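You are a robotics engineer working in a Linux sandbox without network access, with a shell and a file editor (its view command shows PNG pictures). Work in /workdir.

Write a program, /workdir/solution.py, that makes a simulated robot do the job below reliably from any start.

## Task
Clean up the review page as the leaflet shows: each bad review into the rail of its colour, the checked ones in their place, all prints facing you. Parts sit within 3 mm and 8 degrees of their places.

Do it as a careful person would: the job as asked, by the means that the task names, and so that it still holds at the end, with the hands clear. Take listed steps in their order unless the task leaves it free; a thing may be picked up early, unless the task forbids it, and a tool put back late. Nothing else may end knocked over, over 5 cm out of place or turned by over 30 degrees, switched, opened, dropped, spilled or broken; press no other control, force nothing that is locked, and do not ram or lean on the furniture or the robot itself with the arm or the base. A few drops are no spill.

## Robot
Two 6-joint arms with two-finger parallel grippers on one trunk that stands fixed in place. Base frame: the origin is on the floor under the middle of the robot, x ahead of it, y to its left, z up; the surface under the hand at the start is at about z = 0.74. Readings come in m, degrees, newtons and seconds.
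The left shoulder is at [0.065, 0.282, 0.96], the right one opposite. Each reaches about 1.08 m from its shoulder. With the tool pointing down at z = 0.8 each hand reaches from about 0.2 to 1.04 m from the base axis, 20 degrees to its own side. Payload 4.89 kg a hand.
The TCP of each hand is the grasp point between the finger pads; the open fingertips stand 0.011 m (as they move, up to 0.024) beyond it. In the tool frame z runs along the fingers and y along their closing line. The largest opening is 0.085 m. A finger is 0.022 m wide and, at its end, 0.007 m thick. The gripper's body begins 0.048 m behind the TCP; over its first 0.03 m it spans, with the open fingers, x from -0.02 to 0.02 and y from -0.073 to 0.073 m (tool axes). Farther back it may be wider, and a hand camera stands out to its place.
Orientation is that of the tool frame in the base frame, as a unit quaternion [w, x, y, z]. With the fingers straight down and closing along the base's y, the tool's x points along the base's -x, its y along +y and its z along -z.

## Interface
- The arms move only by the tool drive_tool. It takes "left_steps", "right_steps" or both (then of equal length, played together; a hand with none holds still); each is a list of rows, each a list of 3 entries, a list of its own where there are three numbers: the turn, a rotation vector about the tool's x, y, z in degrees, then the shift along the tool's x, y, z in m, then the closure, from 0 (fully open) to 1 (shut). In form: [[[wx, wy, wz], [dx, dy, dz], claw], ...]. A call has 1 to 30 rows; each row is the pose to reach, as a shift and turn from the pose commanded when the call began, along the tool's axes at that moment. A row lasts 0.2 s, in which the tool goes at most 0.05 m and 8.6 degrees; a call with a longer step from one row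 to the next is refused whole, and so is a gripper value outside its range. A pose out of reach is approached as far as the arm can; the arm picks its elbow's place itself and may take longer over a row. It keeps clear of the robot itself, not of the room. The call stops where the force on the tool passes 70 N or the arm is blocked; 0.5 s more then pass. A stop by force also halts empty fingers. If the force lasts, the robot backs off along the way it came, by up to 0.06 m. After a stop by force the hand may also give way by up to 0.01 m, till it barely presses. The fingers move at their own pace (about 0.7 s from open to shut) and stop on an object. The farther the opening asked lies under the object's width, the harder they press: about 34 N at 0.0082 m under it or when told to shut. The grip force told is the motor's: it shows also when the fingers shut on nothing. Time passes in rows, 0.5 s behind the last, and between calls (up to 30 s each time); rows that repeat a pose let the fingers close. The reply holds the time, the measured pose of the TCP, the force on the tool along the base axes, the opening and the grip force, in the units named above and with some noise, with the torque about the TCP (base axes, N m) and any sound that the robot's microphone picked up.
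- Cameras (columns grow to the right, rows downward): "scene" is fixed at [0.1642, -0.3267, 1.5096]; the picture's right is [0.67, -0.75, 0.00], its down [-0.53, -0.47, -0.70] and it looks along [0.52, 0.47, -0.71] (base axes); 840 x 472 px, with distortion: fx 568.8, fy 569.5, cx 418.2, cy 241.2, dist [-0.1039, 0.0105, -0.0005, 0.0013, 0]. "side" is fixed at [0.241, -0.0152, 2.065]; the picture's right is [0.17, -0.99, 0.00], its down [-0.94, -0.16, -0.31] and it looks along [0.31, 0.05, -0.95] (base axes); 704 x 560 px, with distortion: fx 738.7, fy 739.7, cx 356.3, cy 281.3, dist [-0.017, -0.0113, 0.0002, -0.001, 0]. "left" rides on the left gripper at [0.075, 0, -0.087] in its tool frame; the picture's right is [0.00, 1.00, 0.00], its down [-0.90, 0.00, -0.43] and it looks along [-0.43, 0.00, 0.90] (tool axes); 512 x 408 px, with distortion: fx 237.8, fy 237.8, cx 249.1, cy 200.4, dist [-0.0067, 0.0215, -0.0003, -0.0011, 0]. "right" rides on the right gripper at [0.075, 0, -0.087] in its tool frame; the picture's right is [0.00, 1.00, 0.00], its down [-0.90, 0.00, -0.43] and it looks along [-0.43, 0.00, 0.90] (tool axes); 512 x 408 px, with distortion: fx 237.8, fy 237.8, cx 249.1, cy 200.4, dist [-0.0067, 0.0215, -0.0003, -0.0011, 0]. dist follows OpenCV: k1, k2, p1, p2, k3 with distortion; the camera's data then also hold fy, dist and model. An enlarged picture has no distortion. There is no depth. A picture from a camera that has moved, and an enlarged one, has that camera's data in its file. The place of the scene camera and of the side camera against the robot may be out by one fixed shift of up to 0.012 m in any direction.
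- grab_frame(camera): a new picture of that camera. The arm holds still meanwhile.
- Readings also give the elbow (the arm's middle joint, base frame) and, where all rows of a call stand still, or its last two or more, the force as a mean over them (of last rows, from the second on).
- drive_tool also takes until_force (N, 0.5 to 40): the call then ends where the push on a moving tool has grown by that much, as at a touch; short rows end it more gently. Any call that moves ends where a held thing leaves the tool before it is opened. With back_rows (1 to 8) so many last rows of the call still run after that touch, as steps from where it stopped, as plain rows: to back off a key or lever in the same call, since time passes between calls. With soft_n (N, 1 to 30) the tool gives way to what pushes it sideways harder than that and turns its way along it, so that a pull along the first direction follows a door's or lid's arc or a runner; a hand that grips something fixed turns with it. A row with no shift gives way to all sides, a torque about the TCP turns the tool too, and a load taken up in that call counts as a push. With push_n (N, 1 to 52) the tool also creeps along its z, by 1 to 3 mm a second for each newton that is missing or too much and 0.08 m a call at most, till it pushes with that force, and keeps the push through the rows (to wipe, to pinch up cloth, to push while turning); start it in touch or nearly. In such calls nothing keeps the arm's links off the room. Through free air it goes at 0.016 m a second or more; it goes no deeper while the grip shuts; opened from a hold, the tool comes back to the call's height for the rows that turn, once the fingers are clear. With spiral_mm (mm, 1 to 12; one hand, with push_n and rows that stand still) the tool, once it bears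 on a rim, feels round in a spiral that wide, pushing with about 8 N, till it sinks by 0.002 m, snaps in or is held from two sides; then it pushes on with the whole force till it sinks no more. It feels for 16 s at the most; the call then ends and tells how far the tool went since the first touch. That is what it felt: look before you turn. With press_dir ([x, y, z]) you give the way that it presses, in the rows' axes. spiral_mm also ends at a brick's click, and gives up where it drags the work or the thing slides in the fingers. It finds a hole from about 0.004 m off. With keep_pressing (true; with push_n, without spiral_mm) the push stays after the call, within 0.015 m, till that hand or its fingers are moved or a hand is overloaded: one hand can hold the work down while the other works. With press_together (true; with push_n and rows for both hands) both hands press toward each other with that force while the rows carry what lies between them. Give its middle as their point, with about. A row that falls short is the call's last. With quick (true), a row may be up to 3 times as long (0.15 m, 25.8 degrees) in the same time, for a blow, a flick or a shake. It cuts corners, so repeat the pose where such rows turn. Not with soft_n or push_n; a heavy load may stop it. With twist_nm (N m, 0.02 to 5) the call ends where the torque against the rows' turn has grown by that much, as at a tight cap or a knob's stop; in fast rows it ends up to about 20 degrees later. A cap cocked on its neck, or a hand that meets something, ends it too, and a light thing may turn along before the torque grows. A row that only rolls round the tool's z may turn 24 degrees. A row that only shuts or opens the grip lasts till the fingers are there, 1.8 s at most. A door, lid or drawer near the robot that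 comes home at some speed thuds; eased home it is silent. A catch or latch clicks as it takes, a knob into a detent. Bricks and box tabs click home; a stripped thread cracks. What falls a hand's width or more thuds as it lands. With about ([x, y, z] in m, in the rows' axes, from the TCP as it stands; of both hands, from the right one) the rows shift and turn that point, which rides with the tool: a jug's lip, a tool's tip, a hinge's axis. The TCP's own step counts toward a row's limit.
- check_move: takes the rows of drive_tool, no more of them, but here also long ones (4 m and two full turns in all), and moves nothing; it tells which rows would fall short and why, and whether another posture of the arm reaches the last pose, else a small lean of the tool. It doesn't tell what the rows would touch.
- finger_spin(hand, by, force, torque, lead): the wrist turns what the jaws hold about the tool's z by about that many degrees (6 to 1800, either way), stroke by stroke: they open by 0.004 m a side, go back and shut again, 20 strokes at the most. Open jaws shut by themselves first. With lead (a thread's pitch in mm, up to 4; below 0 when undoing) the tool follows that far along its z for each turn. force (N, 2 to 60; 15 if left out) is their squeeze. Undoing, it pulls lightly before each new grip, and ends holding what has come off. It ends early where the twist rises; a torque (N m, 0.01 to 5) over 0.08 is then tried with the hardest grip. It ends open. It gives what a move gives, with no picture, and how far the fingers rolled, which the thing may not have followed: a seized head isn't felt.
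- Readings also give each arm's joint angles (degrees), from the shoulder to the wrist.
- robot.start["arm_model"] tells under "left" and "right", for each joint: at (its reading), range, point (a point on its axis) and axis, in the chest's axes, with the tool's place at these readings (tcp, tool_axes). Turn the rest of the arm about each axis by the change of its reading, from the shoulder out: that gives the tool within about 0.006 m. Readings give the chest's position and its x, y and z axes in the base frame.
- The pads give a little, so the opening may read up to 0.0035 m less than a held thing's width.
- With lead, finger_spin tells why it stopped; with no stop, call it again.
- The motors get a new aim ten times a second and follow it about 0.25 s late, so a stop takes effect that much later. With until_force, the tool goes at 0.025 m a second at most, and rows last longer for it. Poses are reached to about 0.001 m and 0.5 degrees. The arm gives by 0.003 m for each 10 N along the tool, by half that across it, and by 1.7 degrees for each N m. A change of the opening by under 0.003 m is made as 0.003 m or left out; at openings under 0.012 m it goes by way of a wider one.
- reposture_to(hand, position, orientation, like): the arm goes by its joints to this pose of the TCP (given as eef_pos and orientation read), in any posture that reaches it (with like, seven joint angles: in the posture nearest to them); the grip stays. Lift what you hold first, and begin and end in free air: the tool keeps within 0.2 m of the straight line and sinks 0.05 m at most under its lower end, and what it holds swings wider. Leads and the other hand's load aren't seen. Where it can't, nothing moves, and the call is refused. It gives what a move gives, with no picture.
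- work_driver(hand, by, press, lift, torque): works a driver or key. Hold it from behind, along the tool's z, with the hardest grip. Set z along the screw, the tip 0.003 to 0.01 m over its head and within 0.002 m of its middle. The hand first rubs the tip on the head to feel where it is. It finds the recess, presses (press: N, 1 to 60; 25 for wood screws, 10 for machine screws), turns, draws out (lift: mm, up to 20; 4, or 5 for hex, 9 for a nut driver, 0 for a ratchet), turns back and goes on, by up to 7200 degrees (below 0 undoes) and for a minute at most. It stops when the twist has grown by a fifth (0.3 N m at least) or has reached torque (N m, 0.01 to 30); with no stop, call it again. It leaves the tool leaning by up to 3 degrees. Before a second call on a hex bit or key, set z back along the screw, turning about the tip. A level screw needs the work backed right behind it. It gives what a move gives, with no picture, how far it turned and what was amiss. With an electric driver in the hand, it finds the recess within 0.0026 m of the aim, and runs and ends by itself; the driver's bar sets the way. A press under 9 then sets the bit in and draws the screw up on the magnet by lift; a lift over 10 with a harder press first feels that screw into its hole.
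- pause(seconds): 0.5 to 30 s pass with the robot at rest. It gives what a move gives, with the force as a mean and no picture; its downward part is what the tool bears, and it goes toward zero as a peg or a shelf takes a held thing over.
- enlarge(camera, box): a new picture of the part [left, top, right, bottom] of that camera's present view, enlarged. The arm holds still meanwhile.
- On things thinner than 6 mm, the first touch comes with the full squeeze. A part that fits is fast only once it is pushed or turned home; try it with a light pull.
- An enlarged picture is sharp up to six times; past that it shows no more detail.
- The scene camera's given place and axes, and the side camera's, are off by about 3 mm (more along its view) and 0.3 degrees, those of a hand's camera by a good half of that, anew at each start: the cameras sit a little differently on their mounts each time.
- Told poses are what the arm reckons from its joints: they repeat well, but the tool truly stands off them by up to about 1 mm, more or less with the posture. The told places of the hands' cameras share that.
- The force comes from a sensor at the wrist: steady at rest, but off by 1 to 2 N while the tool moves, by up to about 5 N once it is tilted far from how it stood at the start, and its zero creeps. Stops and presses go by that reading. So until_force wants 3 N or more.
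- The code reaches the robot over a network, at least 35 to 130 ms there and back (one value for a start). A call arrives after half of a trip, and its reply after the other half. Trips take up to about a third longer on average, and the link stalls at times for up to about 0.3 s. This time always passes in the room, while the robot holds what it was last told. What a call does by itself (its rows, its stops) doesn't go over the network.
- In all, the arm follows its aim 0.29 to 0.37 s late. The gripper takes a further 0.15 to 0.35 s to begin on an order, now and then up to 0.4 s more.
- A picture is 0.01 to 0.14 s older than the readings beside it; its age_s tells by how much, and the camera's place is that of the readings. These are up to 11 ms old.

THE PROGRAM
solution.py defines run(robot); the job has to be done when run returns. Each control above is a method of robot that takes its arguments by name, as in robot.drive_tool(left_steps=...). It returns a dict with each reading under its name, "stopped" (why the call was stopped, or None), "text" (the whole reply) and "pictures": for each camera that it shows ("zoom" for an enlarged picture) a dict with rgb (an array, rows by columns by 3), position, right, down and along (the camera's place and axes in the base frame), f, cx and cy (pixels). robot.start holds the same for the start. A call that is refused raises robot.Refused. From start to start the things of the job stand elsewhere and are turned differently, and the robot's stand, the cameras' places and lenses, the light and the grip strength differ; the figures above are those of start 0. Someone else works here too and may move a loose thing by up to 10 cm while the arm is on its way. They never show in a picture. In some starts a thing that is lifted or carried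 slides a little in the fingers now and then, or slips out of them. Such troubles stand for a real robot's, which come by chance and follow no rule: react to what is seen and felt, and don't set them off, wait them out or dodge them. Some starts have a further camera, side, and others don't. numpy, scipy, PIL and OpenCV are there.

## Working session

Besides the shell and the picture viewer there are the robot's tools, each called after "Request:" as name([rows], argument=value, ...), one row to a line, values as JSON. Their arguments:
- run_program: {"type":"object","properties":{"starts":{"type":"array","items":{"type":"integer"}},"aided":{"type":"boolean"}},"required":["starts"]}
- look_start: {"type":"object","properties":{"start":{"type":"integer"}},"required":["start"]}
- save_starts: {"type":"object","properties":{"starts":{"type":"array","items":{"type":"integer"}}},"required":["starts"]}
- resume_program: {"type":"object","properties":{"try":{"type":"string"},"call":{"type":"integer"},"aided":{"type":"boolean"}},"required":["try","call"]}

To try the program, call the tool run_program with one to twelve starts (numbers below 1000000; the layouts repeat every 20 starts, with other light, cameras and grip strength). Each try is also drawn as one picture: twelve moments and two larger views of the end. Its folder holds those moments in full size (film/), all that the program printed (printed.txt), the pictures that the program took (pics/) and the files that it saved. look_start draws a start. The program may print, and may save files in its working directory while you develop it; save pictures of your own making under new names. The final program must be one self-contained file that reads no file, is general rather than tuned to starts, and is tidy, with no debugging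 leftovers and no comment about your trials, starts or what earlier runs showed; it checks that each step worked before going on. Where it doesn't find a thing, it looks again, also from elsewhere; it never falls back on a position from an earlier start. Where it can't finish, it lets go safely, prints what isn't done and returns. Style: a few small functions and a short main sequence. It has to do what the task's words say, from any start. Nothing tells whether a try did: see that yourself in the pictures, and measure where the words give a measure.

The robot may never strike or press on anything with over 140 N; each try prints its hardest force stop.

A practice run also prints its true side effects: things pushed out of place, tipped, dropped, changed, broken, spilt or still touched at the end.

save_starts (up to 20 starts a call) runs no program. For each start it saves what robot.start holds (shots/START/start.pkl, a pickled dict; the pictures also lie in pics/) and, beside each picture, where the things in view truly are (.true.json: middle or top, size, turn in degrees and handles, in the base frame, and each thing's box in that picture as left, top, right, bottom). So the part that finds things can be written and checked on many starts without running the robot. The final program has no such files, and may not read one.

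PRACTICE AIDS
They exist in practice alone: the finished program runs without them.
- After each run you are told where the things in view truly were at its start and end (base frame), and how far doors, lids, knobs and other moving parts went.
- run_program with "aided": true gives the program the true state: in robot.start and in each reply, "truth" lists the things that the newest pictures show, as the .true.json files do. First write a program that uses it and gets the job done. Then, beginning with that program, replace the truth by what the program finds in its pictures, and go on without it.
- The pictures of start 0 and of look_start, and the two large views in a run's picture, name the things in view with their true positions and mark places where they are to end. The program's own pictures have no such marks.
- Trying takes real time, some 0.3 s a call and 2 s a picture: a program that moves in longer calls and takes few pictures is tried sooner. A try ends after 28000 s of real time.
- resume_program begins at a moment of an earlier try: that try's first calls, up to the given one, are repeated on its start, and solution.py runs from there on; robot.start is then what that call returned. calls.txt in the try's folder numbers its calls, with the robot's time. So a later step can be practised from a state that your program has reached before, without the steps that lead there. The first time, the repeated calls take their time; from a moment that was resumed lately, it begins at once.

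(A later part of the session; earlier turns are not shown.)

```bash
cd /workdir && ls && wc -l main.py && sed -n 1,420p main.py
```

```text
build.sh
col.py
core.py
devtail.py
ev.py
explib.py
geo.py
geo2.py
grab.py
grip_overlay.py
held_truth.py
main.py
main_v1.py
mont.py
moves.py
pics
rect.py
replay.py
runs
shots
solution.py
start0
t_find.py
t_held.py
tab.py
track.py
tri.py
879 main.py
"""Clean up the review page: bad reviews into the coloured rails, checked ones onto the page."""
import itertools

import cv2
import numpy as np
from scipy.ndimage import label, map_coordinates, maximum_filter, minimum_filter
from scipy.spatial.transform import Rotation

# Sizes of the parts in metres. A part's x runs through a tile from its print to its back, z is up.
TABLE_Z = 0.74
TILE = np.array([0.012, 0.050, 0.058])
TILE_OUTLINE = TILE - (0, 0.0002, 0.0014)  # the box that a tile, with its bevelled edges, looks like from a hand
SLOT = np.array([0.013, 0.051, 0.016])
PITCH, RAIL_WIDTH, PLATE_HEIGHT = 0.062, 0.028, 0.008
# Plates: middle (x, y) and size (x, y). Rails: x, y, height, slots, own colour, colour of the tiles due there.
# The page's rails stand in the order of the leaflet's steps.
PAGE_PLATE = (-0.045, 0.103, 0.210, 0.484)
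PAGE_RAILS = [(0.023, 0.239, 0.062, 3, "red", "red"), (-0.045, 0.239, 0.046, 2, "orange", "orange"),
              (-0.113, 0.239, 0.030, 2, "blue", "blue"), (0.0, 0.0, 0.058, 4, None, "green"),
              (-0.075, 0.0, 0.036, 3, None, "yellow")]
HOLDER_PLATE = (0.0, 0.0, 0.178, 0.193)
HOLDER_RAILS = [(x, 0.0, 0.028, n, None, None) for x, n in ((-0.068, 2), (0.0, 2), (0.068, 3))]
FREE_SPOTS = [(-0.137, y, PLATE_HEIGHT) for y in (0.0, -0.055, 0.055, -0.105, 0.12)]  # along the page's front edge
HUES = {"red": (-20, 12), "orange": (14, 31), "yellow": (39, 64), "green": (100, 150), "blue": (205, 240)}
PRINTED = 0.12  # least contrast of a printed face

TRAVEL_Z = TABLE_Z + 0.18
OPENING, SPARE = 0.085, 0.018  # the fingers' widest opening, and how much wider than a tile they come at it
MOST_TILT, MOST_HEADING = 61, 125  # of the tool, in degrees
TRIES = 8  # handlings for one slot
MIDDLE_BOX, FACE_BOX, HELD_BOX = [128, 50, 384, 254], [176, 100, 336, 228], [166, 120, 346, 330]


class Trouble(Exception):
    """A step that didn't work."""


# ---------------------------------------------------------------- geometry

CORNERS = np.array(list(itertools.product((-0.5, 0.5), repeat=3)))
BOX_EDGES = np.array([(a, b) for a in range(8) for b in range(a) if abs(CORNERS[a] - CORNERS[b]).sum() == 1])
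inv = np.linalg.inv


def frame(shift=(0, 0, 0), turn=(0, 0, 0)):
    pose = np.eye(4)
    pose[:3, :3] = cv2.Rodrigues(np.asarray(turn, float))[0]
    pose[:3, 3] = shift
    return pose


def spin(degrees, axis=2):
    return frame(turn=np.radians(degrees) * np.eye(3)[axis])


def up(height):
    return frame((0, 0, height))


def tool_at(position, yaw):
    """The tool pointing straight down."""
    return frame(position) @ spin(yaw) @ spin(180, axis=1)


def apply(pose, points):
    return np.asarray(points) @ pose[:3, :3].T + pose[:3, 3]


def grid(xs, ys, zs):
    return np.stack(np.meshgrid(xs, ys, zs, indexing="ij"), axis=-1).squeeze()


def turn_of(pose):
    return Rotation.from_matrix(pose[:3, :3]).as_rotvec()


def heading(pose):
    return np.degrees(np.arctan2(-pose[0, 1], pose[1, 1]))


def tilt(tool):
    return np.degrees(np.arccos(np.clip(-tool[2, 2], -1, 1)))


def box_edges(pose, size):
    return apply(pose, CORNERS * size)[BOX_EDGES]


def outline(pose, size):
    corners = apply(pose, np.array([(-1, -1, 0), (-1, 1, 0), (1, 1, 0), (1, -1, 0)]) * (size[0] / 2, size[1] / 2, 0))
    return np.stack([corners, np.roll(corners, 1, axis=0)], axis=1)


def ray_depths(eye, points, pose, size):
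    """What share of the way from the eye to each point lies before the box; infinite for rays that miss it."""
    start = apply(inv(pose), eye)
    rays = ((points - eye) @ pose[:3, :3]).T + 1e-12
    ends = [((-half - at) / ray, (half - at) / ray) for half, at, ray in zip(np.divide(size, 2), start, rays)]
    near, far = np.max([np.minimum(*pair) for pair in ends], axis=0), np.min([np.maximum(*pair) for pair in ends], axis=0)
    return np.where((near < far) & (far > 0), near, np.inf).T


def clearance(solids, others):
    """A lower bound for the gap between two sets of boxes; below zero where they may overlap."""
    (poses, halves), (other_poses, other_halves) = (
        (np.array([box[0] for box in boxes]), np.array([box[1] for box in boxes]) / 2) for boxes in (solids, others))
    between = inv(other_poses)[:, None] @ poses
    axes, shift = between[..., :3, :3], between[..., :3, 3]
    gaps = [abs(shift) - other_halves[:, None] - (abs(axes) * halves[:, None]).sum(axis=-1),
            abs((axes * shift[..., None]).sum(axis=-2)) - halves - (abs(axes) * other_halves[:, None, :, None]).sum(axis=-2)]
    return np.concatenate(gaps, axis=-1).max(axis=-1).min()


GRIP = tool_at((0, 0, 0.019), 90)  # in a tile's frame: the usual hold, from above by its faces
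HOVER = up(0.06) @ GRIP
FRONT_VIEW = tool_at((-0.04, 0, 0.112), 0) @ spin(-20, axis=1)
FLIPS = [np.eye(4)] + [spin(180, axis) for axis in range(3)]  # the turns that leave a tile's shape as it is


# ---------------------------------------------------------------- the parts
# A solid is a box: (pose, size, its colour if that is a tile's).

class Slot:
    def __init__(self, rack, seat, due):
        self.rack, self.seat, self.due = rack, seat, due
        self.colour, self.reversed = None, False

    @property
    def pose(self):
        return self.rack.pose @ self.seat

    @property
    def done(self):
        return self.colour == self.due and not self.reversed


class Rack:
    """A plate with slotted rails: the review page or the tile holder."""

    def __init__(self, name, plate, rails):
        self.name, self.plate, self.rails, self.pose = name, plate, rails, None
        self.slots = [Slot(self, frame((x, y + ((n - 1) / 2 - k) * PITCH, top - SLOT[2] + TILE[2] / 2)), due)
                      for x, y, top, n, _, due in rails for k in range(n)]

    def parts(self):
        """Rails and tiles, in the rack's frame."""
        rails = [(frame((x, y, (top + PLATE_HEIGHT) / 2)), (RAIL_WIDTH, n * PITCH + 0.004, top - PLATE_HEIGHT), colour)
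                 for x, y, top, n, colour, _ in self.rails]
        return rails + [(slot.seat, TILE, slot.colour) for slot in self.slots if slot.colour]

    def edges(self):
        edges = [box_edges(pose, size) for pose, size, _ in self.parts()]
        edges += [outline(slot.seat @ up(SLOT[2] - TILE[2] / 2), SLOT) for slot in self.slots if not slot.colour]
        return np.concatenate(edges + [outline(frame((*self.plate[:2], PLATE_HEIGHT)), self.plate[2:])])

    def solids(self, pose):
        plate = frame((*self.plate[:2], PLATE_HEIGHT / 2)), (*self.plate[2:], PLATE_HEIGHT), None
        labels = [(frame((x - RAIL_WIDTH / 2, y, top - 0.0125)), (0.0003, 0.1, 0.015), due)
                  for x, y, top, _, colour, due in self.rails if due and not colour]
        return [(pose @ box, size, colour) for box, size, colour in [plate, *labels, *self.parts()]]

    def patches(self):
        """The coloured areas that tell this rack from above: x, y, z, length, width, colours."""
        rails = [(x, y, top - 0.01, n * PITCH, RAIL_WIDTH, (colour,)) for x, y, top, n, colour, _ in self.rails if colour]
        return rails or [(*slot.seat[:2, 3], 0.06, TILE[1], 0.018, ("green", "yellow")) for slot in self.slots if slot.colour]


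def fingertip(width):
    """How far the fingers' linkage carries their tips beyond the TCP at this opening."""
    return np.sqrt(0.0572 ** 2 - (width / 2 - 0.0054) ** 2) - 0.0332


def gripper_solids(tool, width, spare=0.0):
    """The gripper at this opening, with the room that its fingers take up to one that is wider by spare."""
    boxes = [((0, 0, -0.064), (0.04, 0.146, 0.032)), ((0, 0, -0.12), (0.076, 0.13, 0.08))]
    for thick, wide, front, back in ((0.008, 0.022, 0, 0.038), (0.014, 0.018, 0.008, 0.04),
                                     (0.024, 0.028, 0.025, 0.06), (0.04, 0.036, 0.04, 0.075)):
        boxes += [((0, side * (width + thick + spare / 2) / 2, fingertip(width) - (front + back) / 2),
                   (wide, thick + spare / 2, back - front)) for side in (-1, 1)]
    return [(tool @ frame(middle), size, None) for middle, size in boxes]


def hand_solids(tool, width):
    """All that a hand needs room for as it takes or leaves a thing of this width: gripper, camera and wrist."""
    return gripper_solids(tool, width, SPARE) + [(tool @ frame((0.065, 0, -0.105)), (0.07, 0.05, 0.06), None),
                                                 (tool @ up(-0.24), (0.12, 0.12, 0.16), None)]


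# ---------------------------------------------------------------- seeing

def colour_masks(rgb):
    """For each tile colour the pixels that show it, after a white balance on the greyish ones."""
    value = rgb.max(axis=2)
    grey = rgb[(rgb.min(axis=2) > 0.75 * value) & (value > 90) & (value < 245)]
    cast = np.median(grey / grey.mean(axis=1, keepdims=True), axis=0) if len(grey) > 2000 else 1
    hue, saturation, _ = cv2.split(cv2.cvtColor((rgb / cast / 255).astype(np.float32), cv2.COLOR_RGB2HSV))
    hue = (hue + 60) % 360 - 60
    vivid = (saturation > 0.38) & (value > 35)
    return {name: (vivid & (hue > low) & (hue < high)).astype(np.float32) for name, (low, high) in HUES.items()}


class View:
    """One picture of a hand's camera."""

    def __init__(self, picture, hand):
        self.hand, self.gripper = hand, gripper_solids(hand.tool, hand.width)
        self.rgb = cv2.GaussianBlur(picture["rgb"].astype(np.float32), (0, 0), 0.7)
        self.masks = colour_masks(self.rgb)
        self.told = np.eye(4)
        self.told[:3] = np.column_stack([picture[key] for key in ("right", "down", "along", "position")])
        self.focal = np.array([picture["f"], picture.get("fy", picture["f"])])
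        self.centre = np.array([picture["cx"], picture["cy"]]) - 0.5
        self.distortion = picture.get("dist", np.zeros(5))

    @property
    def pose(self):
        return self.told @ self.hand.mount

    @property
    def eye(self):
        return self.pose[:3, 3]

    def project(self, points):
        local = apply(inv(self.pose), points)
        x, y = (np.clip(local[..., k] / np.maximum(local[..., 2], 1e-3), -1.6, 1.6) for k in (0, 1))
        k1, k2, p1, p2, k3 = self.distortion
        r = x * x + y * y
        gain = 1 + r * (k1 + r * (k2 + r * k3))
        bent = [x * gain + 2 * p1 * x * y + p2 * (r + 2 * x * x), y * gain + 2 * p2 * x * y + p1 * (r + 2 * y * y)]
        return np.stack(bent, axis=-1) * self.focal + self.centre

    def sees(self, points, solids=()):
        """Which points lie in the picture, hidden neither by the solids nor by the gripper."""
        pixels = self.project(points)
        seen = ((pixels > 3) & (pixels < np.array(self.rgb.shape[1::-1]) - 4)).all(axis=-1)
        for pose, size, _ in [*solids, *self.gripper]:
            seen &= ray_depths(self.eye, points, pose, np.subtract(size, 0.0004)) >= 1
        return seen

    def sample(self, image, pixels):
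        if image.ndim == 3:
            return np.stack([self.sample(image[..., k], pixels) for k in range(3)], axis=-1)
        return map_coordinates(image, [pixels[..., 1], pixels[..., 0]], order=1)

    def shows(self, colour, points):
        return self.sample(self.masks[colour], self.project(points))

    def strays(self, colour, points, solids):
        """For the rays through a grid of points: 1 where the colour shows though no solid accounts for it,
        -1 where it doesn't show, else 0; and how deep the solids lie."""
        depths = np.array([np.full(points.shape[:-1], 9.0)] + [ray_depths(self.eye, points, *box[:2]) for box in solids])
        known = maximum_filter(np.array([False] + [box[2] == colour for box in solids])[depths.argmin(axis=0)], 3)
        return self.sees(points) * (self.shows(colour, points) * (2 - known) - 1), depths.min(axis=0)

    def match(self, edges, solids, reach):
        """Pair short visible pieces of the edges with the picture's edges within reach (m) of them."""
        runs = edges[:, 1] - edges[:, 0]
        counts = np.maximum(np.round(np.linalg.norm(runs, axis=1) / 0.008).astype(int), 1)
        index = np.repeat(np.arange(len(edges)), counts)
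        part = np.concatenate([(np.arange(n) + 0.5) / n for n in counts])
        parts = part[:, None] + np.linspace(-0.35, 0.35, 7) / counts[index, None]
        points = edges[index, 0, None] + parts[..., None] * runs[index, None]
        pixels = self.project(points)
        along = pixels[:, -1] - pixels[:, 0]
        keep = self.sees(points[:, ::3], solids).all(axis=1) & (np.linalg.norm(along, axis=1) > 2)
        index, part, points, pixels, along = (a[keep] for a in (index, part, points, pixels, along))
        normal = along[:, ::-1] * (-1, 1) / np.linalg.norm(along, axis=1, keepdims=True)
        scale = self.focal[0] / np.maximum(apply(inv(self.pose), points[:, 3])[:, 2], 0.02)
        limit = np.maximum(reach * scale, 2)[:, None]
        count = int(2 * limit.max(initial=2)) + 3
        steps = np.arange(-count, count + 1) / 2
        profile = self.sample(self.rgb, pixels[:, :, None] + steps[:, None] * normal[:, None, None]).mean(axis=1)
        slope = np.linalg.norm(profile[:, 2:] - profile[:, :-2], axis=-1)
        before, middle, after, steps = slope[:, :-2], slope[:, 1:-1], slope[:, 2:], steps[2:-2]
        peaks = (middle >= before) & (middle > after) & (middle > 3) & (abs(steps) <= limit)
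        best = np.arange(len(index)), (peaks * np.sqrt(middle) * np.exp(-(steps / limit) ** 2)).argmax(axis=1)
        bend = np.minimum((before - 2 * middle + after)[best], -1e-6)
        shift = peaks[best] * (steps[best[1]] + 0.25 * (before - after)[best] / bend)
        weight = peaks[best] * np.minimum(middle[best] / 15, 1)
        return index, part, pixels[:, 3] + shift[:, None] * normal, normal / scale[:, None], weight


def fit_edges(model, spread, views, reaches):
    """Find the values, zero give or take spread, at which model(values) lies on the views' edges.

    Gives them and the share of the visible edges that the pictures bear out."""
    spread = np.asarray(spread, float)
    values = np.zeros(len(spread))
    for reach in reaches:
        edges, solids = model(values)
        matches = [view.match(edges, solids, reach) for view in views]

        def misses(trial):
            ends = model(trial)[0]
            return np.concatenate([
                ((view.project(ends[i, 0] + part[:, None] * (ends[i, 1] - ends[i, 0])) - target) * normal).sum(axis=1)
                for view, (i, part, target, normal, _) in zip(views, matches)])

        trust = np.concatenate([match[4] for match in matches])
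        miss = misses(values)
        slopes = np.column_stack([(misses(values + nudge) - miss) / 1e-5 for nudge in 1e-5 * np.eye(len(values))])
        step = np.zeros(len(values))
        for _ in range(8):
            weight = trust / (1 + ((miss + slopes @ step) * 4 / reach) ** 2) / 0.0005 ** 2
            step = -np.linalg.solve(slopes.T @ (slopes * weight[:, None]) + np.diag(spread ** -2),
                                    slopes.T @ (weight * miss) + values / spread ** 2)
        values = values + step
    good = (abs(misses(values)) < 0.0006) & (trust > 0)
    return values, good.sum() / max(len(good), 12)


def fit_rack(rack, guess, view, reaches, hidden_by=()):
    """Slide and turn a rack on the table till it lies on the view's edges."""
    edges = rack.edges()

    def pose(values):
        return guess @ frame((*values[:2], 0), (0, 0, values[2]))

    def model(values):
        return apply(pose(values), edges), [*rack.solids(pose(values)), *hidden_by]

    values, support = fit_edges(model, (0.01, 0.01, 0.1), [view], reaches)
    return pose(values), support


def fit_tile(guess, spread, views, reaches, hidden_by=()):
    """Shift and turn a tile till it lies on the views' edges."""
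    def pose(values):
        return guess @ frame(values[:3], values[3:])

    def model(values):
        return box_edges(pose(values), TILE_OUTLINE), [(pose(values), TILE_OUTLINE, None), *hidden_by]

    values, support = fit_edges(model, spread, views, reaches)
    return pose(values), support


def rack_guesses(view, patches, known, count=8):
    """Poses at which the patches best cover their colours in the view, apart from the known solids."""
    cell, radius = 0.003, 125
    xs, ys, offsets = np.arange(0.25, 1.05, cell), np.arange(-0.75, 0.75, cell), cell * np.arange(-radius, radius + 1)
    layers = {(z, colours): sum(view.strays(colour, grid(xs, ys, TABLE_Z + z), known)[0].clip(0) for colour in colours)
              for z, colours in {(patch[2], patch[5]) for patch in patches}}
    found = []
    for yaw in range(-40, 41, 4):
        local, score = apply(spin(-yaw), grid(offsets, offsets, 0))[..., :2], 0
        for key, layer in layers.items():
            beyond = [(abs(local - (x, y)) - (width / 2, length / 2)).max(axis=-1)
                      for x, y, z, length, width, colours in patches if (z, colours) == key]
            kernel = sum((gap < 0) - 0.2 * (gap < 0.02) for gap in beyond)
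            score = score + cv2.filter2D(layer, -1, kernel, borderType=cv2.BORDER_CONSTANT)
        score = cv2.GaussianBlur(score, (0, 0), 1.5)
        for _ in range(3):
            i, j = np.unravel_index(score.argmax(), score.shape)
            found.append((score[i, j], frame((xs[i], ys[j], TABLE_Z)) @ spin(yaw)))
            score[max(i - 8, 0):i + 9, max(j - 8, 0):j + 9] = -np.inf
    return [pose for _, pose in sorted(found, key=lambda item: -item[0])[:count]]


def colour_of(view, tile):
    """The colour that most of this tile's top shows, if there is one."""
    top = apply(tile, grid(np.linspace(-0.004, 0.004, 5), np.linspace(-0.022, 0.022, 15), TILE[2] / 2))
    shares = {colour: view.shows(colour, top).mean() for colour in HUES}
    best = max(shares, key=shares.get)
    return best if shares[best] > 0.6 else None


def print_contrast(view, tile, hidden_by=()):
    """Contrast of the fine marks where this tile should have its stars and word; nan if that part isn't in sight."""
    points = apply(tile, grid(-TILE[0] / 2, np.linspace(-0.022, 0.022, 48), np.linspace(0.004, 0.025, 23)))
    seen = minimum_filter(view.sees(points, hidden_by), 5)
    towards = apply(inv(tile), view.eye)
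    if seen.mean() < 0.6 or -towards[0] < 0.3 * np.linalg.norm(towards):
        return np.nan
    face = view.sample(view.rgb, view.project(points))
    disc = cv2.getStructuringElement(cv2.MORPH_ELLIPSE, (9, 9))
    marks = cv2.morphologyEx(face, cv2.MORPH_CLOSE, disc) - cv2.morphologyEx(face, cv2.MORPH_OPEN, disc)
    return np.percentile(marks.max(axis=-1)[seen], 88) / np.median(face.max(axis=-1)[seen])


def measure_held(view, tile, colour):
    """Where a held tile is that may have slid from this pose: first by the ends of its outline, then by its edges."""
    def across_ends(gaps):
        _, y, z = TILE_OUTLINE / 2
        return np.concatenate([grid((-0.003, 0.003), -y, -z - gaps), grid((-0.003, 0.003), y + gaps, z)]).reshape(-1, 3)

    gaps = np.linspace(0.0005, 0.004, 8)
    shifts = grid(0, np.arange(-0.008, 0.008, 0.0005), np.arange(-0.024, 0.008, 0.0005)).reshape(-1, 1, 3)
    inside, outside = (view.shows(colour, apply(tile, shifts + across_ends(side * gaps))).mean(axis=1) for side in (-1, 1))
    best = (inside - outside - 5 * np.linalg.norm(shifts[:, 0], axis=1)).argmax()
    pose, support = fit_tile(tile @ frame(shifts[best, 0]), (0.001, 0.005, 0.005, 0.03, 0.005, 0.005), [view], (0.003, 0.002, 0.001))
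    print("  held", (shifts[best, 0] * 1000).round(1), round((inside - outside)[best], 2), ((inv(tile) @ pose)[:3, 3] * 1000).round(1), np.degrees(turn_of(inv(tile) @ pose)).round(1), round(support, 2))  # DEV
    return pose


def stray_spots(view, colour, desk):
    """Middles of the areas on the desk that show this colour and belong to nothing known, the largest first."""
    points = apply(desk.page.pose, grid(np.arange(-0.3, 0.12, 0.003), np.arange(-0.6, 0.42, 0.003), 0.025))
    areas, _ = label(minimum_filter(view.strays(colour, points, desk.solids())[0] > 0.5, 2))
    sizes = np.bincount(areas.ravel())[1:]
    print("  strays", colour, sorted(sizes)[::-1][:4])  # DEV
    return [points[areas == k + 1].mean(axis=0) for k in np.argsort(-sizes)[:2] if sizes[k] >= 12]


def fit_outline(views, colour, spot, solids):
    """Search among all poses near the spot for that of a tile which covers the stray colour in the views.

    Gives it and the share of that colour which it accounts for."""
    offsets, evidence = np.arange(-0.08, 0.08, 0.003), []
    for view in views:
        points = spot + grid(offsets, offsets, 0) @ view.pose[:3, :3].T
        evidence.append((view.eye, points, *view.strays(colour, points, solids)))

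    def score(pose):
        sunk = max(TABLE_Z - apply(pose, CORNERS * TILE)[:, 2].min(), 0)
        return sum(gain[ray_depths(eye, points, pose, TILE) < depth].sum() for eye, points, gain, depth in evidence) - 2e4 * sunk

    random = np.random.default_rng(0)
    poses = [frame(spot + random.normal(0, 0.012, 3)) @ spin(random.uniform(0, 360)) @ spin(lean, axis=1)
             for lean in 12 * [0, 0, 30, 60, 90, 90]]
```

```bash
cd /workdir && sed -n 420,900p main.py
```

```text
             for lean in 12 * [0, 0, 30, 60, 90, 90]]
    found = [(score(pose), pose) for pose in poses]
    for stage, stride in enumerate(np.geomspace(0.012, 0.001, 120)):
        for k, (_, pose) in enumerate(found):
            trial = pose @ frame(random.normal(0, stride / 2, 3), random.normal(0, 15 * stride, 3)) @ spin(90 * (random.random() < 0.1), axis=0)
            found[k] = max(found[k], (score(trial), trial), key=lambda item: item[0])
        if stage % 20 == 19:
            found = sorted(found, key=lambda item: -item[0])[:len(found) * 2 // 3]
    return found[0][1], found[0][0] / max(sum(gain.clip(0).sum() for _, _, gain, _ in evidence), 100)


def ways_round(views, tile, solids):
    """Of the four poses that give a tile this shape, those that agree with what the views show of its print."""
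    poses = [tile @ flip for flip in FLIPS]
    contrasts = [np.fmax.reduce([print_contrast(view, pose, solids) for view in views]) for pose in poses]
    print("  contrasts", np.round(contrasts, 2))  # DEV
    if any(contrast > PRINTED for contrast in contrasts):
        return [poses[np.nanargmax(contrasts)]]
    return [pose for pose, contrast in zip(poses, contrasts) if np.isnan(contrast)] or poses


# ---------------------------------------------------------------- moving

def straight_path(start, goals, pace):
    """Poses in straight lines through the goals; the wrist turns by way of its middle position."""
    path = [start]
    for goal in goals:
        start, yaw = path[-1], heading(goal) - heading(path[-1])
        rest, shift = turn_of(inv(spin(yaw) @ start) @ goal), goal[:3, 3] - start[:3, 3]
        count = int(max(np.linalg.norm(shift) / pace, (abs(yaw) + np.degrees(np.linalg.norm(rest))) / 8)) + 1
        for part in np.arange(1, count + 1) / count:
            path.append(spin(part * yaw) @ start @ frame(turn=part * rest))
            path[-1][:3, 3] = start[:3, 3] + part * shift
    return path[1:]


def overhead(start, goal):
    """The corners of the way from start to goal over the tops of all tiles."""
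    height = max(TRAVEL_Z, min(start[2, 3], goal[2, 3]))
    near = np.linalg.norm((goal - start)[:2, 3]) < 0.008 and abs(goal - start)[:3, :3].max() < 0.1
    return [up(height - pose[2, 3]) @ pose for pose in (start, goal) if pose[2, 3] < height - 0.002 and not near] + [goal]


class Hand:
    def __init__(self, robot, name, side):
        self.robot, self.name, self.side, self.claw = robot, name, side, 0.0
        self.mount = np.eye(4)  # from the camera's told pose to its true one
        self.held = None  # the pose of the tile last taken, in the tool's frame
        self.read(robot.start)

    def read(self, reply):
        w, x, y, z = reply[self.name + "_orientation"]
        self.tool = frame(reply[self.name + "_eef_pos"], Rotation.from_quat([x, y, z, w]).as_rotvec())
        self.aim = self.tool.copy()  # what the arm was last told, as far as that is known
        self.width = reply[self.name + "_width"]
        self.stopped = reply["stopped"] or ("out of reach" if "out of reach" in reply["text"] else None)

    def steps(self, poses):
        rows = [[np.degrees(turn_of(step)).tolist(), step[:3, 3].tolist(), self.claw] for step in inv(self.aim) @ np.array(poses)]
        return {self.name + "_steps": rows}

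    def drive(self, poses, **options):
        start = self.tool
        self.read(self.robot.drive_tool(**self.steps(poses), **options))
        if not self.stopped and "push_n" not in options and abs(self.tool - start).max() < 0.08:
            self.aim[:3, 3] = (self.tool[:3, 3] + poses[-1][:3, 3]) / 2

    def move(self, *goals, pace=0.035, **options):
        path = straight_path(self.aim, goals, pace) + ([] if options else [goals[-1]])
        for first in range(0, len(path), 20):
            self.drive(path[first:first + 20], **options)
            if self.stopped:
                break
        return not self.stopped

    def travel(self, goal, opening=None):
        self.claw = self.claw if opening is None else 1 - opening / OPENING
        if not self.move(*overhead(self.tool, goal)):
            raise Trouble(f"the {self.name} arm's move ended early: {self.stopped}")

    def reaches(self, *goals):
        """Whether the arm can travel to these poses in turn, with a little to spare."""
        corners = [self.tool]
        for goal in goals:
            corners += [*overhead(corners[-1], goal), frame((0.01, 0, 0)) @ goal]
        path = straight_path(self.tool, corners[1:], 0.1)
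        poses = [path[k] for k in np.linspace(0, len(path) - 1, min(len(path), 30)).round().astype(int)]
        return "fall short" not in self.robot.check_move(**self.steps(poses))["text"]

    def grip(self, opening):
        self.claw = 1 - opening / OPENING
        self.drive([self.aim] * 2)

    def holds(self):
        return self.claw == 1 and self.width > 0.006

    def look(self, box=None):
        if box is None:
            return View(self.robot.grab_frame(camera=self.name)["pictures"][self.name], self)
        return View(self.robot.enlarge(camera=self.name, box=box)["pictures"]["zoom"], self)

    def park(self):
        self.travel(tool_at((0.48, 0.56 * self.side, 1.08), 0))


class Desk:
    """The two hands, of which one works while the other keeps away, and what is known of the things."""

    def __init__(self, robot):
        self.hand, self.idle = Hand(robot, "left", 1), Hand(robot, "right", -1)
        self.page, self.holder = Rack("page", PAGE_PLATE, PAGE_RAILS), Rack("holder", HOLDER_PLATE, HOLDER_RAILS)
        self.slots = self.page.slots + self.holder.slots
        self.stocked = self.page.slots[7:] + self.holder.slots
        for slot in self.stocked:
            slot.colour = "unread"
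        self.last_seen = None  # where a tile last left a hand

    def swap(self):
        self.hand.park()
        self.hand, self.idle = self.idle, self.hand

    def hands(self):
        """The working hand; then, if asked for, the other one in its stead."""
        yield self.hand
        self.swap()
        yield self.hand

    def hand_for(self, *goals):
        for hand in self.hands():
            if hand.reaches(*goals):
                return hand
        raise Trouble("neither arm reaches there")

    def solids(self):
        table = frame((0.7, 0, TABLE_Z - 0.05)), (2, 2, 0.1), None
        leaflet = self.page.pose @ frame((0.17, 0.05, 0.113)) @ spin(20, axis=1), (0.1, 0.6, 0.3), None
        return [table, leaflet, *self.page.solids(self.page.pose), *self.holder.solids(self.holder.pose)]

    def misses(self, colour):
        """Whether a tile of this colour sits in no slot."""
        return sum(slot.colour == colour for slot in self.slots) < sum(slot.due == colour for slot in self.slots)


# ---------------------------------------------------------------- finding the racks and reading the tiles

def find_rack(desk, rack):
    """Search for a rack from where the hand is, then from places high above the table."""
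    hand = desk.hand
    known = [] if rack is desk.page else desk.page.solids(desk.page.pose)
    for place in (None, (0.6, 0.18 * hand.side, 1.05), (0.62, 0.0, 1.1), (0.62, 0.35 * hand.side, 1.1), (0.6, -0.15 * hand.side, 1.05)):
        if place:
            hand.travel(tool_at(place, 0), OPENING)
        elif hand.tool[2, 3] < TRAVEL_Z + 0.03:
            continue
        view = hand.look()
        fits = [fit_rack(rack, guess, view, (0.01, 0.006, 0.003, 0.002), known) for guess in rack_guesses(view, rack.patches(), known)]
        pose, support = max(fits, key=lambda fit: fit[1])
        print("find", rack.name, pose[:3, 3].round(4), round(heading(pose), 1), np.round([f[1] for f in fits], 2))  # DEV
        if support > 0.45:
            rack.pose = pose
            return
    raise Trouble(f"the {rack.name} can't be found")


def calibrate(hand, page):
    """Measure the page, and how the camera sits on the hand, from three sides."""
    guess, edges, views = page.pose, page.edges(), []
    for yaw, height in ((-90, 0.19), (0, 0.23), (90, 0.18)):
        hand.travel(guess @ tool_at((-0.05, 0.065 + 0.095 * hand.side, height), yaw))
        views += [hand.look(), hand.look(MIDDLE_BOX)]

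    def model(values):
        hand.mount = frame(values[4:7], values[7:])
        page.pose = guess @ frame(values[:3], (0, 0, values[3]))
        return apply(page.pose, edges), page.solids(page.pose)

    spread = [0.01, 0.01, 0.001, 0.05] + 3 * [0.002] + 3 * [0.004]
    values, support = fit_edges(model, spread, views, (0.006, 0.004, 0.002, 0.001, 0.001))
    model(values)
    print("calibrate", hand.name, page.pose[:3, 3].round(4), (values * 1000).round(2), round(support, 2))  # DEV
    if support < 0.5:
        raise Trouble("the page isn't where it seemed to be")


def relocate(rack, view, hidden_by=()):
    """Measure a rack anew in a close view. False if it isn't where it was."""
    pose, support = fit_rack(rack, rack.pose, view, (0.004, 0.002, 0.001), hidden_by)
    print("  relocate", rack.name, ((inv(rack.pose) @ pose)[:2, 3] * 1000).round(2), round(heading(pose), 2), round(support, 2))  # DEV
    if support > 0.55:
        rack.pose = pose
    return support > 0.55


def approach(desk, slot, offset, opening):
    """Bring a hand to this pose in the slot's frame, and see from there that the rack is still in its place."""
    for _ in range(3):
        hand = desk.hand_for(slot.pose @ offset)
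        hand.travel(slot.pose @ offset, opening)
        view = hand.look()
        if relocate(slot.rack, view) or slot.rack is desk.page:
            return view
        find_rack(desk, slot.rack)
    raise Trouble(f"the {slot.rack.name} doesn't show where it should")


def read_slot(desk, slot):
    """Note the colour and the facing of the tile in a slot."""
    approach(desk, slot, FRONT_VIEW, OPENING)
    view = desk.hand.look(FACE_BOX)
    slot.colour, slot.reversed = colour_of(view, slot.pose), print_contrast(view, slot.pose) < PRINTED
    print("read", slot.rack.name, slot.seat[:2, 3].round(3), slot.colour, round(print_contrast(view, slot.pose), 3))  # DEV
    return view


def survey(desk):
    """Find both racks, calibrate both cameras and read all tiles."""
    desk.idle.park()
    find_rack(desk, desk.page)
    calibrate(desk.hand, desk.page)
    desk.swap()
    calibrate(desk.hand, desk.page)
    find_rack(desk, desk.holder)
    for slot in desk.stocked[::-1]:
        read_slot(desk, slot)
    desk.swap()


# ---------------------------------------------------------------- taking and leaving a tile

def take(hand, tile, grip, width):
    """Grip a tile across this width, with the tool at grip in the tile's frame, and lift it."""
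    hand.travel(tile @ grip @ up(-0.04), width + SPARE)
    if not hand.move(tile @ grip, until_force=6, pace=0.008):
        raise Trouble("the fingers met something on their way round the tile")
    hand.grip(0)
    hand.held = inv(hand.tool) @ tile
    if abs(hand.width - width) > 0.005:
        hand.grip(min(width + SPARE, OPENING))
        raise Trouble("the fingers didn't close on the tile")
    hand.move(up(0.025) @ hand.tool, pace=0.008)


def release(desk):
    hand = desk.hand
    desk.last_seen = hand.tool[:3, 3]
    hand.grip(min(hand.width + SPARE, OPENING))
    hand.move(hand.tool @ up(-0.045), pace=0.015)


def take_from(desk, source, slot):
    """Take the tile out of the source; False if the holder has moved so that this arm's choice no longer stands."""
    flip, hand = spin(180 * source.reversed), desk.hand
    view = approach(desk, source, flip @ HOVER, TILE[0] + SPARE)
    desk.last_seen = source.pose[:3, 3]
    if colour_of(view, source.pose) != slot.due:
        source.colour = None
        raise Trouble(f"the {slot.due} tile has left its slot")
    take(desk.hand, source.pose @ flip, GRIP, TILE[0])
    source.colour = None


def insert(desk, slot):
    """Measure the held tile beside its slot, push it in and let go."""
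    hand = desk.hand
    for attempt in range(4):
        beside = frame((-0.034, 0, 0)) @ slot.pose @ GRIP
        hand.travel(up(TRAVEL_Z - beside[2, 3]) @ beside)
        if not hand.holds():
            raise Trouble("the tile has left the fingers")
        hand.held = inv(hand.tool) @ measure_held(hand.look(HELD_BOX), hand.tool @ hand.held, slot.due)
        hand.travel(slot.pose @ up(SLOT[2] + 0.018) @ inv(hand.held))
        relocate(slot.rack, hand.look(), [(hand.tool @ hand.held, TILE + 0.002, None)])
        goal = slot.pose @ inv(hand.held)
        if hand.move(up(SLOT[2] + 0.004) @ goal, until_force=5, pace=0.004):
            print("  over", ((inv(slot.pose) @ hand.tool @ hand.held)[:3, 3] * 1000).round(2))  # DEV
            hand.move(up(-0.003) @ goal, until_force=5, pace=0.003)
        print("  pushed", ((inv(slot.pose) @ hand.tool @ hand.held)[:3, 3] * 1000).round(2))  # DEV
        if attempt >= 2 and hand.holds() and hand.tool[2, 3] > goal[2, 3] + SLOT[2] / 2:
            hand.drive([hand.tool] * 3, push_n=8, spiral_mm=2.5)
            print("  spiral", ((inv(slot.pose) @ hand.tool @ hand.held)[:3, 3] * 1000).round(2))  # DEV
        if hand.holds() and hand.tool[2, 3] < goal[2, 3] + SLOT[2] / 2:
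            return release(desk)
        hand.move(up(0.02) @ hand.tool, pace=0.008)
    raise Trouble(f"the {slot.due} tile doesn't go into its slot")


def check_seated(desk, slot):
    """See that the tile sits down in its slot with the print to the front."""
    slot.colour = slot.due
    view = read_slot(desk, slot)
    above = apply(slot.pose, grid(TILE[0] / 2, np.linspace(-0.022, 0.022, 15), TILE[2] / 2 + np.array([0.003, 0.004, 0.005])))
    print("  above", view.shows(slot.due, above).mean().round(2))  # DEV
    if not slot.done or view.shows(slot.due, above).mean() > 0.35:
        slot.colour = None
        raise Trouble(f"the {slot.due} tile doesn't sit right")


# ---------------------------------------------------------------- a tile that lies loose

def find_loose(desk, colour):
    """Search for a tile of this colour outside the slots. Gives the poses that it may have."""
    places = [] if desk.last_seen is None else [desk.last_seen]
    places += [*apply(desk.page.pose, [(-0.06, 0, 0), (-0.06, 0.24, 0)]), desk.holder.pose[:3, 3]]
    for (x, y, _), yaw in itertools.product(places, (90, -90)):
        over = tool_at((x - 0.02, y, TRAVEL_Z + 0.04), yaw)
        desk.hand_for(over).travel(over, OPENING)
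        for spot in stray_spots(desk.hand.look(), colour, desk):
            views, solids = look_round(desk, spot), desk.solids()
            tile, share = fit_outline(views, colour, spot, solids)
            rough = tile  # DEV
            tile, support = fit_tile(tile, 3 * [0.004] + 3 * [0.1], views, (0.004, 0.002, 0.001, 0.001), solids)
            print("  loose", colour, spot.round(3), tile[:3, 3].round(4), tile[:3, :3].T.round(2).tolist(), round(share, 2), round(support, 2), ((inv(rough) @ tile)[:3, 3] * 1000).round(1), np.degrees(turn_of(inv(rough) @ tile)).round(1))  # DEV
            if share > 0.4 and support > 0.4:
                desk.last_seen = tile[:3, 3]
                return ways_round(views, tile, solids)
    raise Trouble(f"a {colour} tile can't be found")


def look_round(desk, spot):
    """Enlarged views of a spot from the left, the front and the right."""
    views = []
    for yaw, back in ((90, 0.08), (0, 0.08), (-90, 0.08)):
        pose = tool_at((*spot[:2], TRAVEL_Z), yaw) @ frame((back, 0, 0))
        hand = desk.hand_for(pose)
        hand.travel(pose, OPENING)
        column, row = hand.look().project(spot).round()
        views.append(hand.look([int(column - 85), int(row - 68), int(column + 85), int(row + 68)]))
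    return views


def fits_there(tool, width, solids):
    return (tilt(tool) < MOST_TILT and abs(heading(tool)) < MOST_HEADING
            and min(clearance(hand_solids(tool @ up(-back), width), solids) for back in (0, 0.04)) > 0.0015)


def grips_on(tile, solids):
    """The ways to grip a tile where it lies, each as deep as there is room: grip, width, share of a pad that bears."""
    for width, across in zip(TILE, (spin(90), np.eye(4), spin(90, axis=0))):
        pad = grid(np.linspace(-0.01, 0.01, 11), 0, fingertip(width) - np.linspace(0.001, 0.037, 19))
        for angle, roll in itertools.product(range(0, 360, 15), (0, 180)):
            grips = (across @ spin(angle, axis=1) @ spin(roll) @ up(-depth) for depth in np.arange(0.004, 0.04, 0.002))
            grip = next((grip for grip in grips if fits_there(tile @ grip, width, solids)), None)
            bearing = 0 if grip is None else (abs(apply(grip, pad)) < TILE / 2).all(axis=-1).mean()
            if bearing > (0.25 if width == TILE[0] else 0.08):
                yield grip, width, bearing


def stands(desk, grip, width):
    """The ways to stand a tile so held on the page, those that leave least to do first: cost, pose of the tool."""
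    ways, solids = [], desk.solids()
    for quarters, yaw, (rank, spot) in itertools.product((0, 1, -1, 2), range(-150, 181, 30), enumerate(FREE_SPOTS)):
        tile = desk.page.pose @ frame(spot) @ up(TILE[1 if quarters % 2 else 2] / 2) @ spin(yaw) @ spin(90 * quarters, axis=0)
        awkward = abs(yaw) > 90 or yaw > 30  # its print would be out of sight, or the usual hold out of the wrist's range
        ways.append((100 * abs(quarters) + 60 * awkward + abs(yaw) / 30 + rank + max(tilt(tile @ grip) - 40, 0), tile @ grip))
    return (way for way in sorted(ways, key=lambda way: way[0]) if fits_there(way[1], width, solids))


def stand_down(desk):
    """Stand the held tile on a free spot of the page, as nearly upright as its hold allows."""
    hand = desk.hand
    ways = itertools.islice(stands(desk, inv(hand.held), hand.width), 20)
    goal = next((tool for _, tool in ways if hand.reaches(tool)), None)
    if goal is None:
        raise Trouble("there is no place to put the tile down")
    print("  stand", goal[:3, 3].round(3), round(heading(goal)), round(tilt(goal)))  # DEV
    hand.travel(up(0.025) @ goal)
    hand.move(up(-0.006) @ goal, until_force=4, pace=0.003)
    print("  stood", ((hand.tool - goal)[:3, 3] * 1000).round(1), hand.width)  # DEV
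    release(desk)


def take_to_turn(desk, tiles):
    """Take a loose tile in the hold from which it can be stood down best."""
    plans, solids = [], desk.solids()
    for tile in tiles:
        for grip, width, bearing in grips_on(tile, solids):
            for cost, stand in itertools.islice(stands(desk, grip, width), 2):
                plans.append((cost + max(tilt(tile @ grip) - 40, 0) - 40 * bearing, tile, grip, width, stand))
    print("  plans", len(plans))  # DEV
    for hand in desk.hands():
        for cost, tile, grip, width, stand in sorted(plans, key=lambda plan: plan[0])[:30]:
            if hand.reaches(tile @ grip, stand):
                print("  turn", round(cost), width, round(heading(tile @ grip)), round(tilt(tile @ grip)), grip[:3, 3].round(3))  # DEV
                return take(hand, tile, grip, width)
    raise Trouble("the loose tile can't be gripped where it lies")


def recover(desk, slot):
    """Bring a loose tile one step nearer to its slot."""
    tiles = find_loose(desk, slot.due)
    if len(tiles) == 1 and abs(tiles[0] - slot.pose)[:3, 3].max() < 0.002 and abs(tiles[0] - slot.pose).max() < 0.07:
        slot.colour, slot.reversed = slot.due, False
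        return
    if len(tiles) == 1 and fits_there(tiles[0] @ GRIP, TILE[0], desk.solids()):
        for hand in desk.hands():
            if hand.reaches(tiles[0] @ GRIP, slot.pose @ HOVER):
                take(hand, tiles[0], GRIP, TILE[0])
                insert(desk, slot)
                return check_seated(desk, slot)
    take_to_turn(desk, tiles)
    stand_down(desk)


# ---------------------------------------------------------------- the job

def transfer(desk, sources, slot):
    """Bring one of the tiles in the sources to the slot, or at least to where the other arm can take it."""
    for hand in desk.hands():
        for source in sources:
            if hand.reaches(source.pose @ spin(180 * source.reversed) @ HOVER, slot.pose @ HOVER):
                return deliver(desk, source, slot)
    deliver(desk, sources[0], slot)


def deliver(desk, source, slot):
    print("move", slot.due, desk.hand.name, source.rack.name, source.seat[:2, 3], source.reversed)  # DEV
    take_from(desk, source, slot)
    if not desk.hand.reaches(slot.pose @ HOVER):
        return stand_down(desk)
    insert(desk, slot)
    check_seated(desk, slot)


def let_go(desk):
    """Free the working hand after a trouble and raise it."""
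    hand = desk.hand
    if hand.holds():
        stand_down(desk)
    elif hand.claw == 1:
        desk.last_seen = hand.tool[:3, 3]
    hand.move(up(max(TRAVEL_Z - hand.tool[2, 3], 0)) @ hand.tool)


def fill(desk, slot):
    """Get a tile of the right colour into a slot, trying again after each trouble."""
    for attempt in range(TRIES):
        sources = [other for other in desk.slots if other.colour == slot.due and not other.done]
        if slot.done or (slot.colour and slot not in sources):
            return
        try:
            if not sources or (desk.misses(slot.due) and attempt < TRIES - 2):
                recover(desk, slot)
            else:
                transfer(desk, [slot] if slot.colour else sources, slot)
        except Trouble as trouble:
            print("Trouble:", trouble)
            let_go(desk)


def run(robot):
    desk = Desk(robot)
    try:
        survey(desk)
        for slot in desk.page.slots:
            fill(desk, slot)
        desk.hand.park()
    except (Trouble, robot.Refused) as trouble:
        print("Given up:", trouble)
    undone = [slot.due for slot in desk.page.slots if not slot.done]
    print("Not done: places for tiles in " + ", ".join(undone) if undone else "Done: all tiles sit in their places.")
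```

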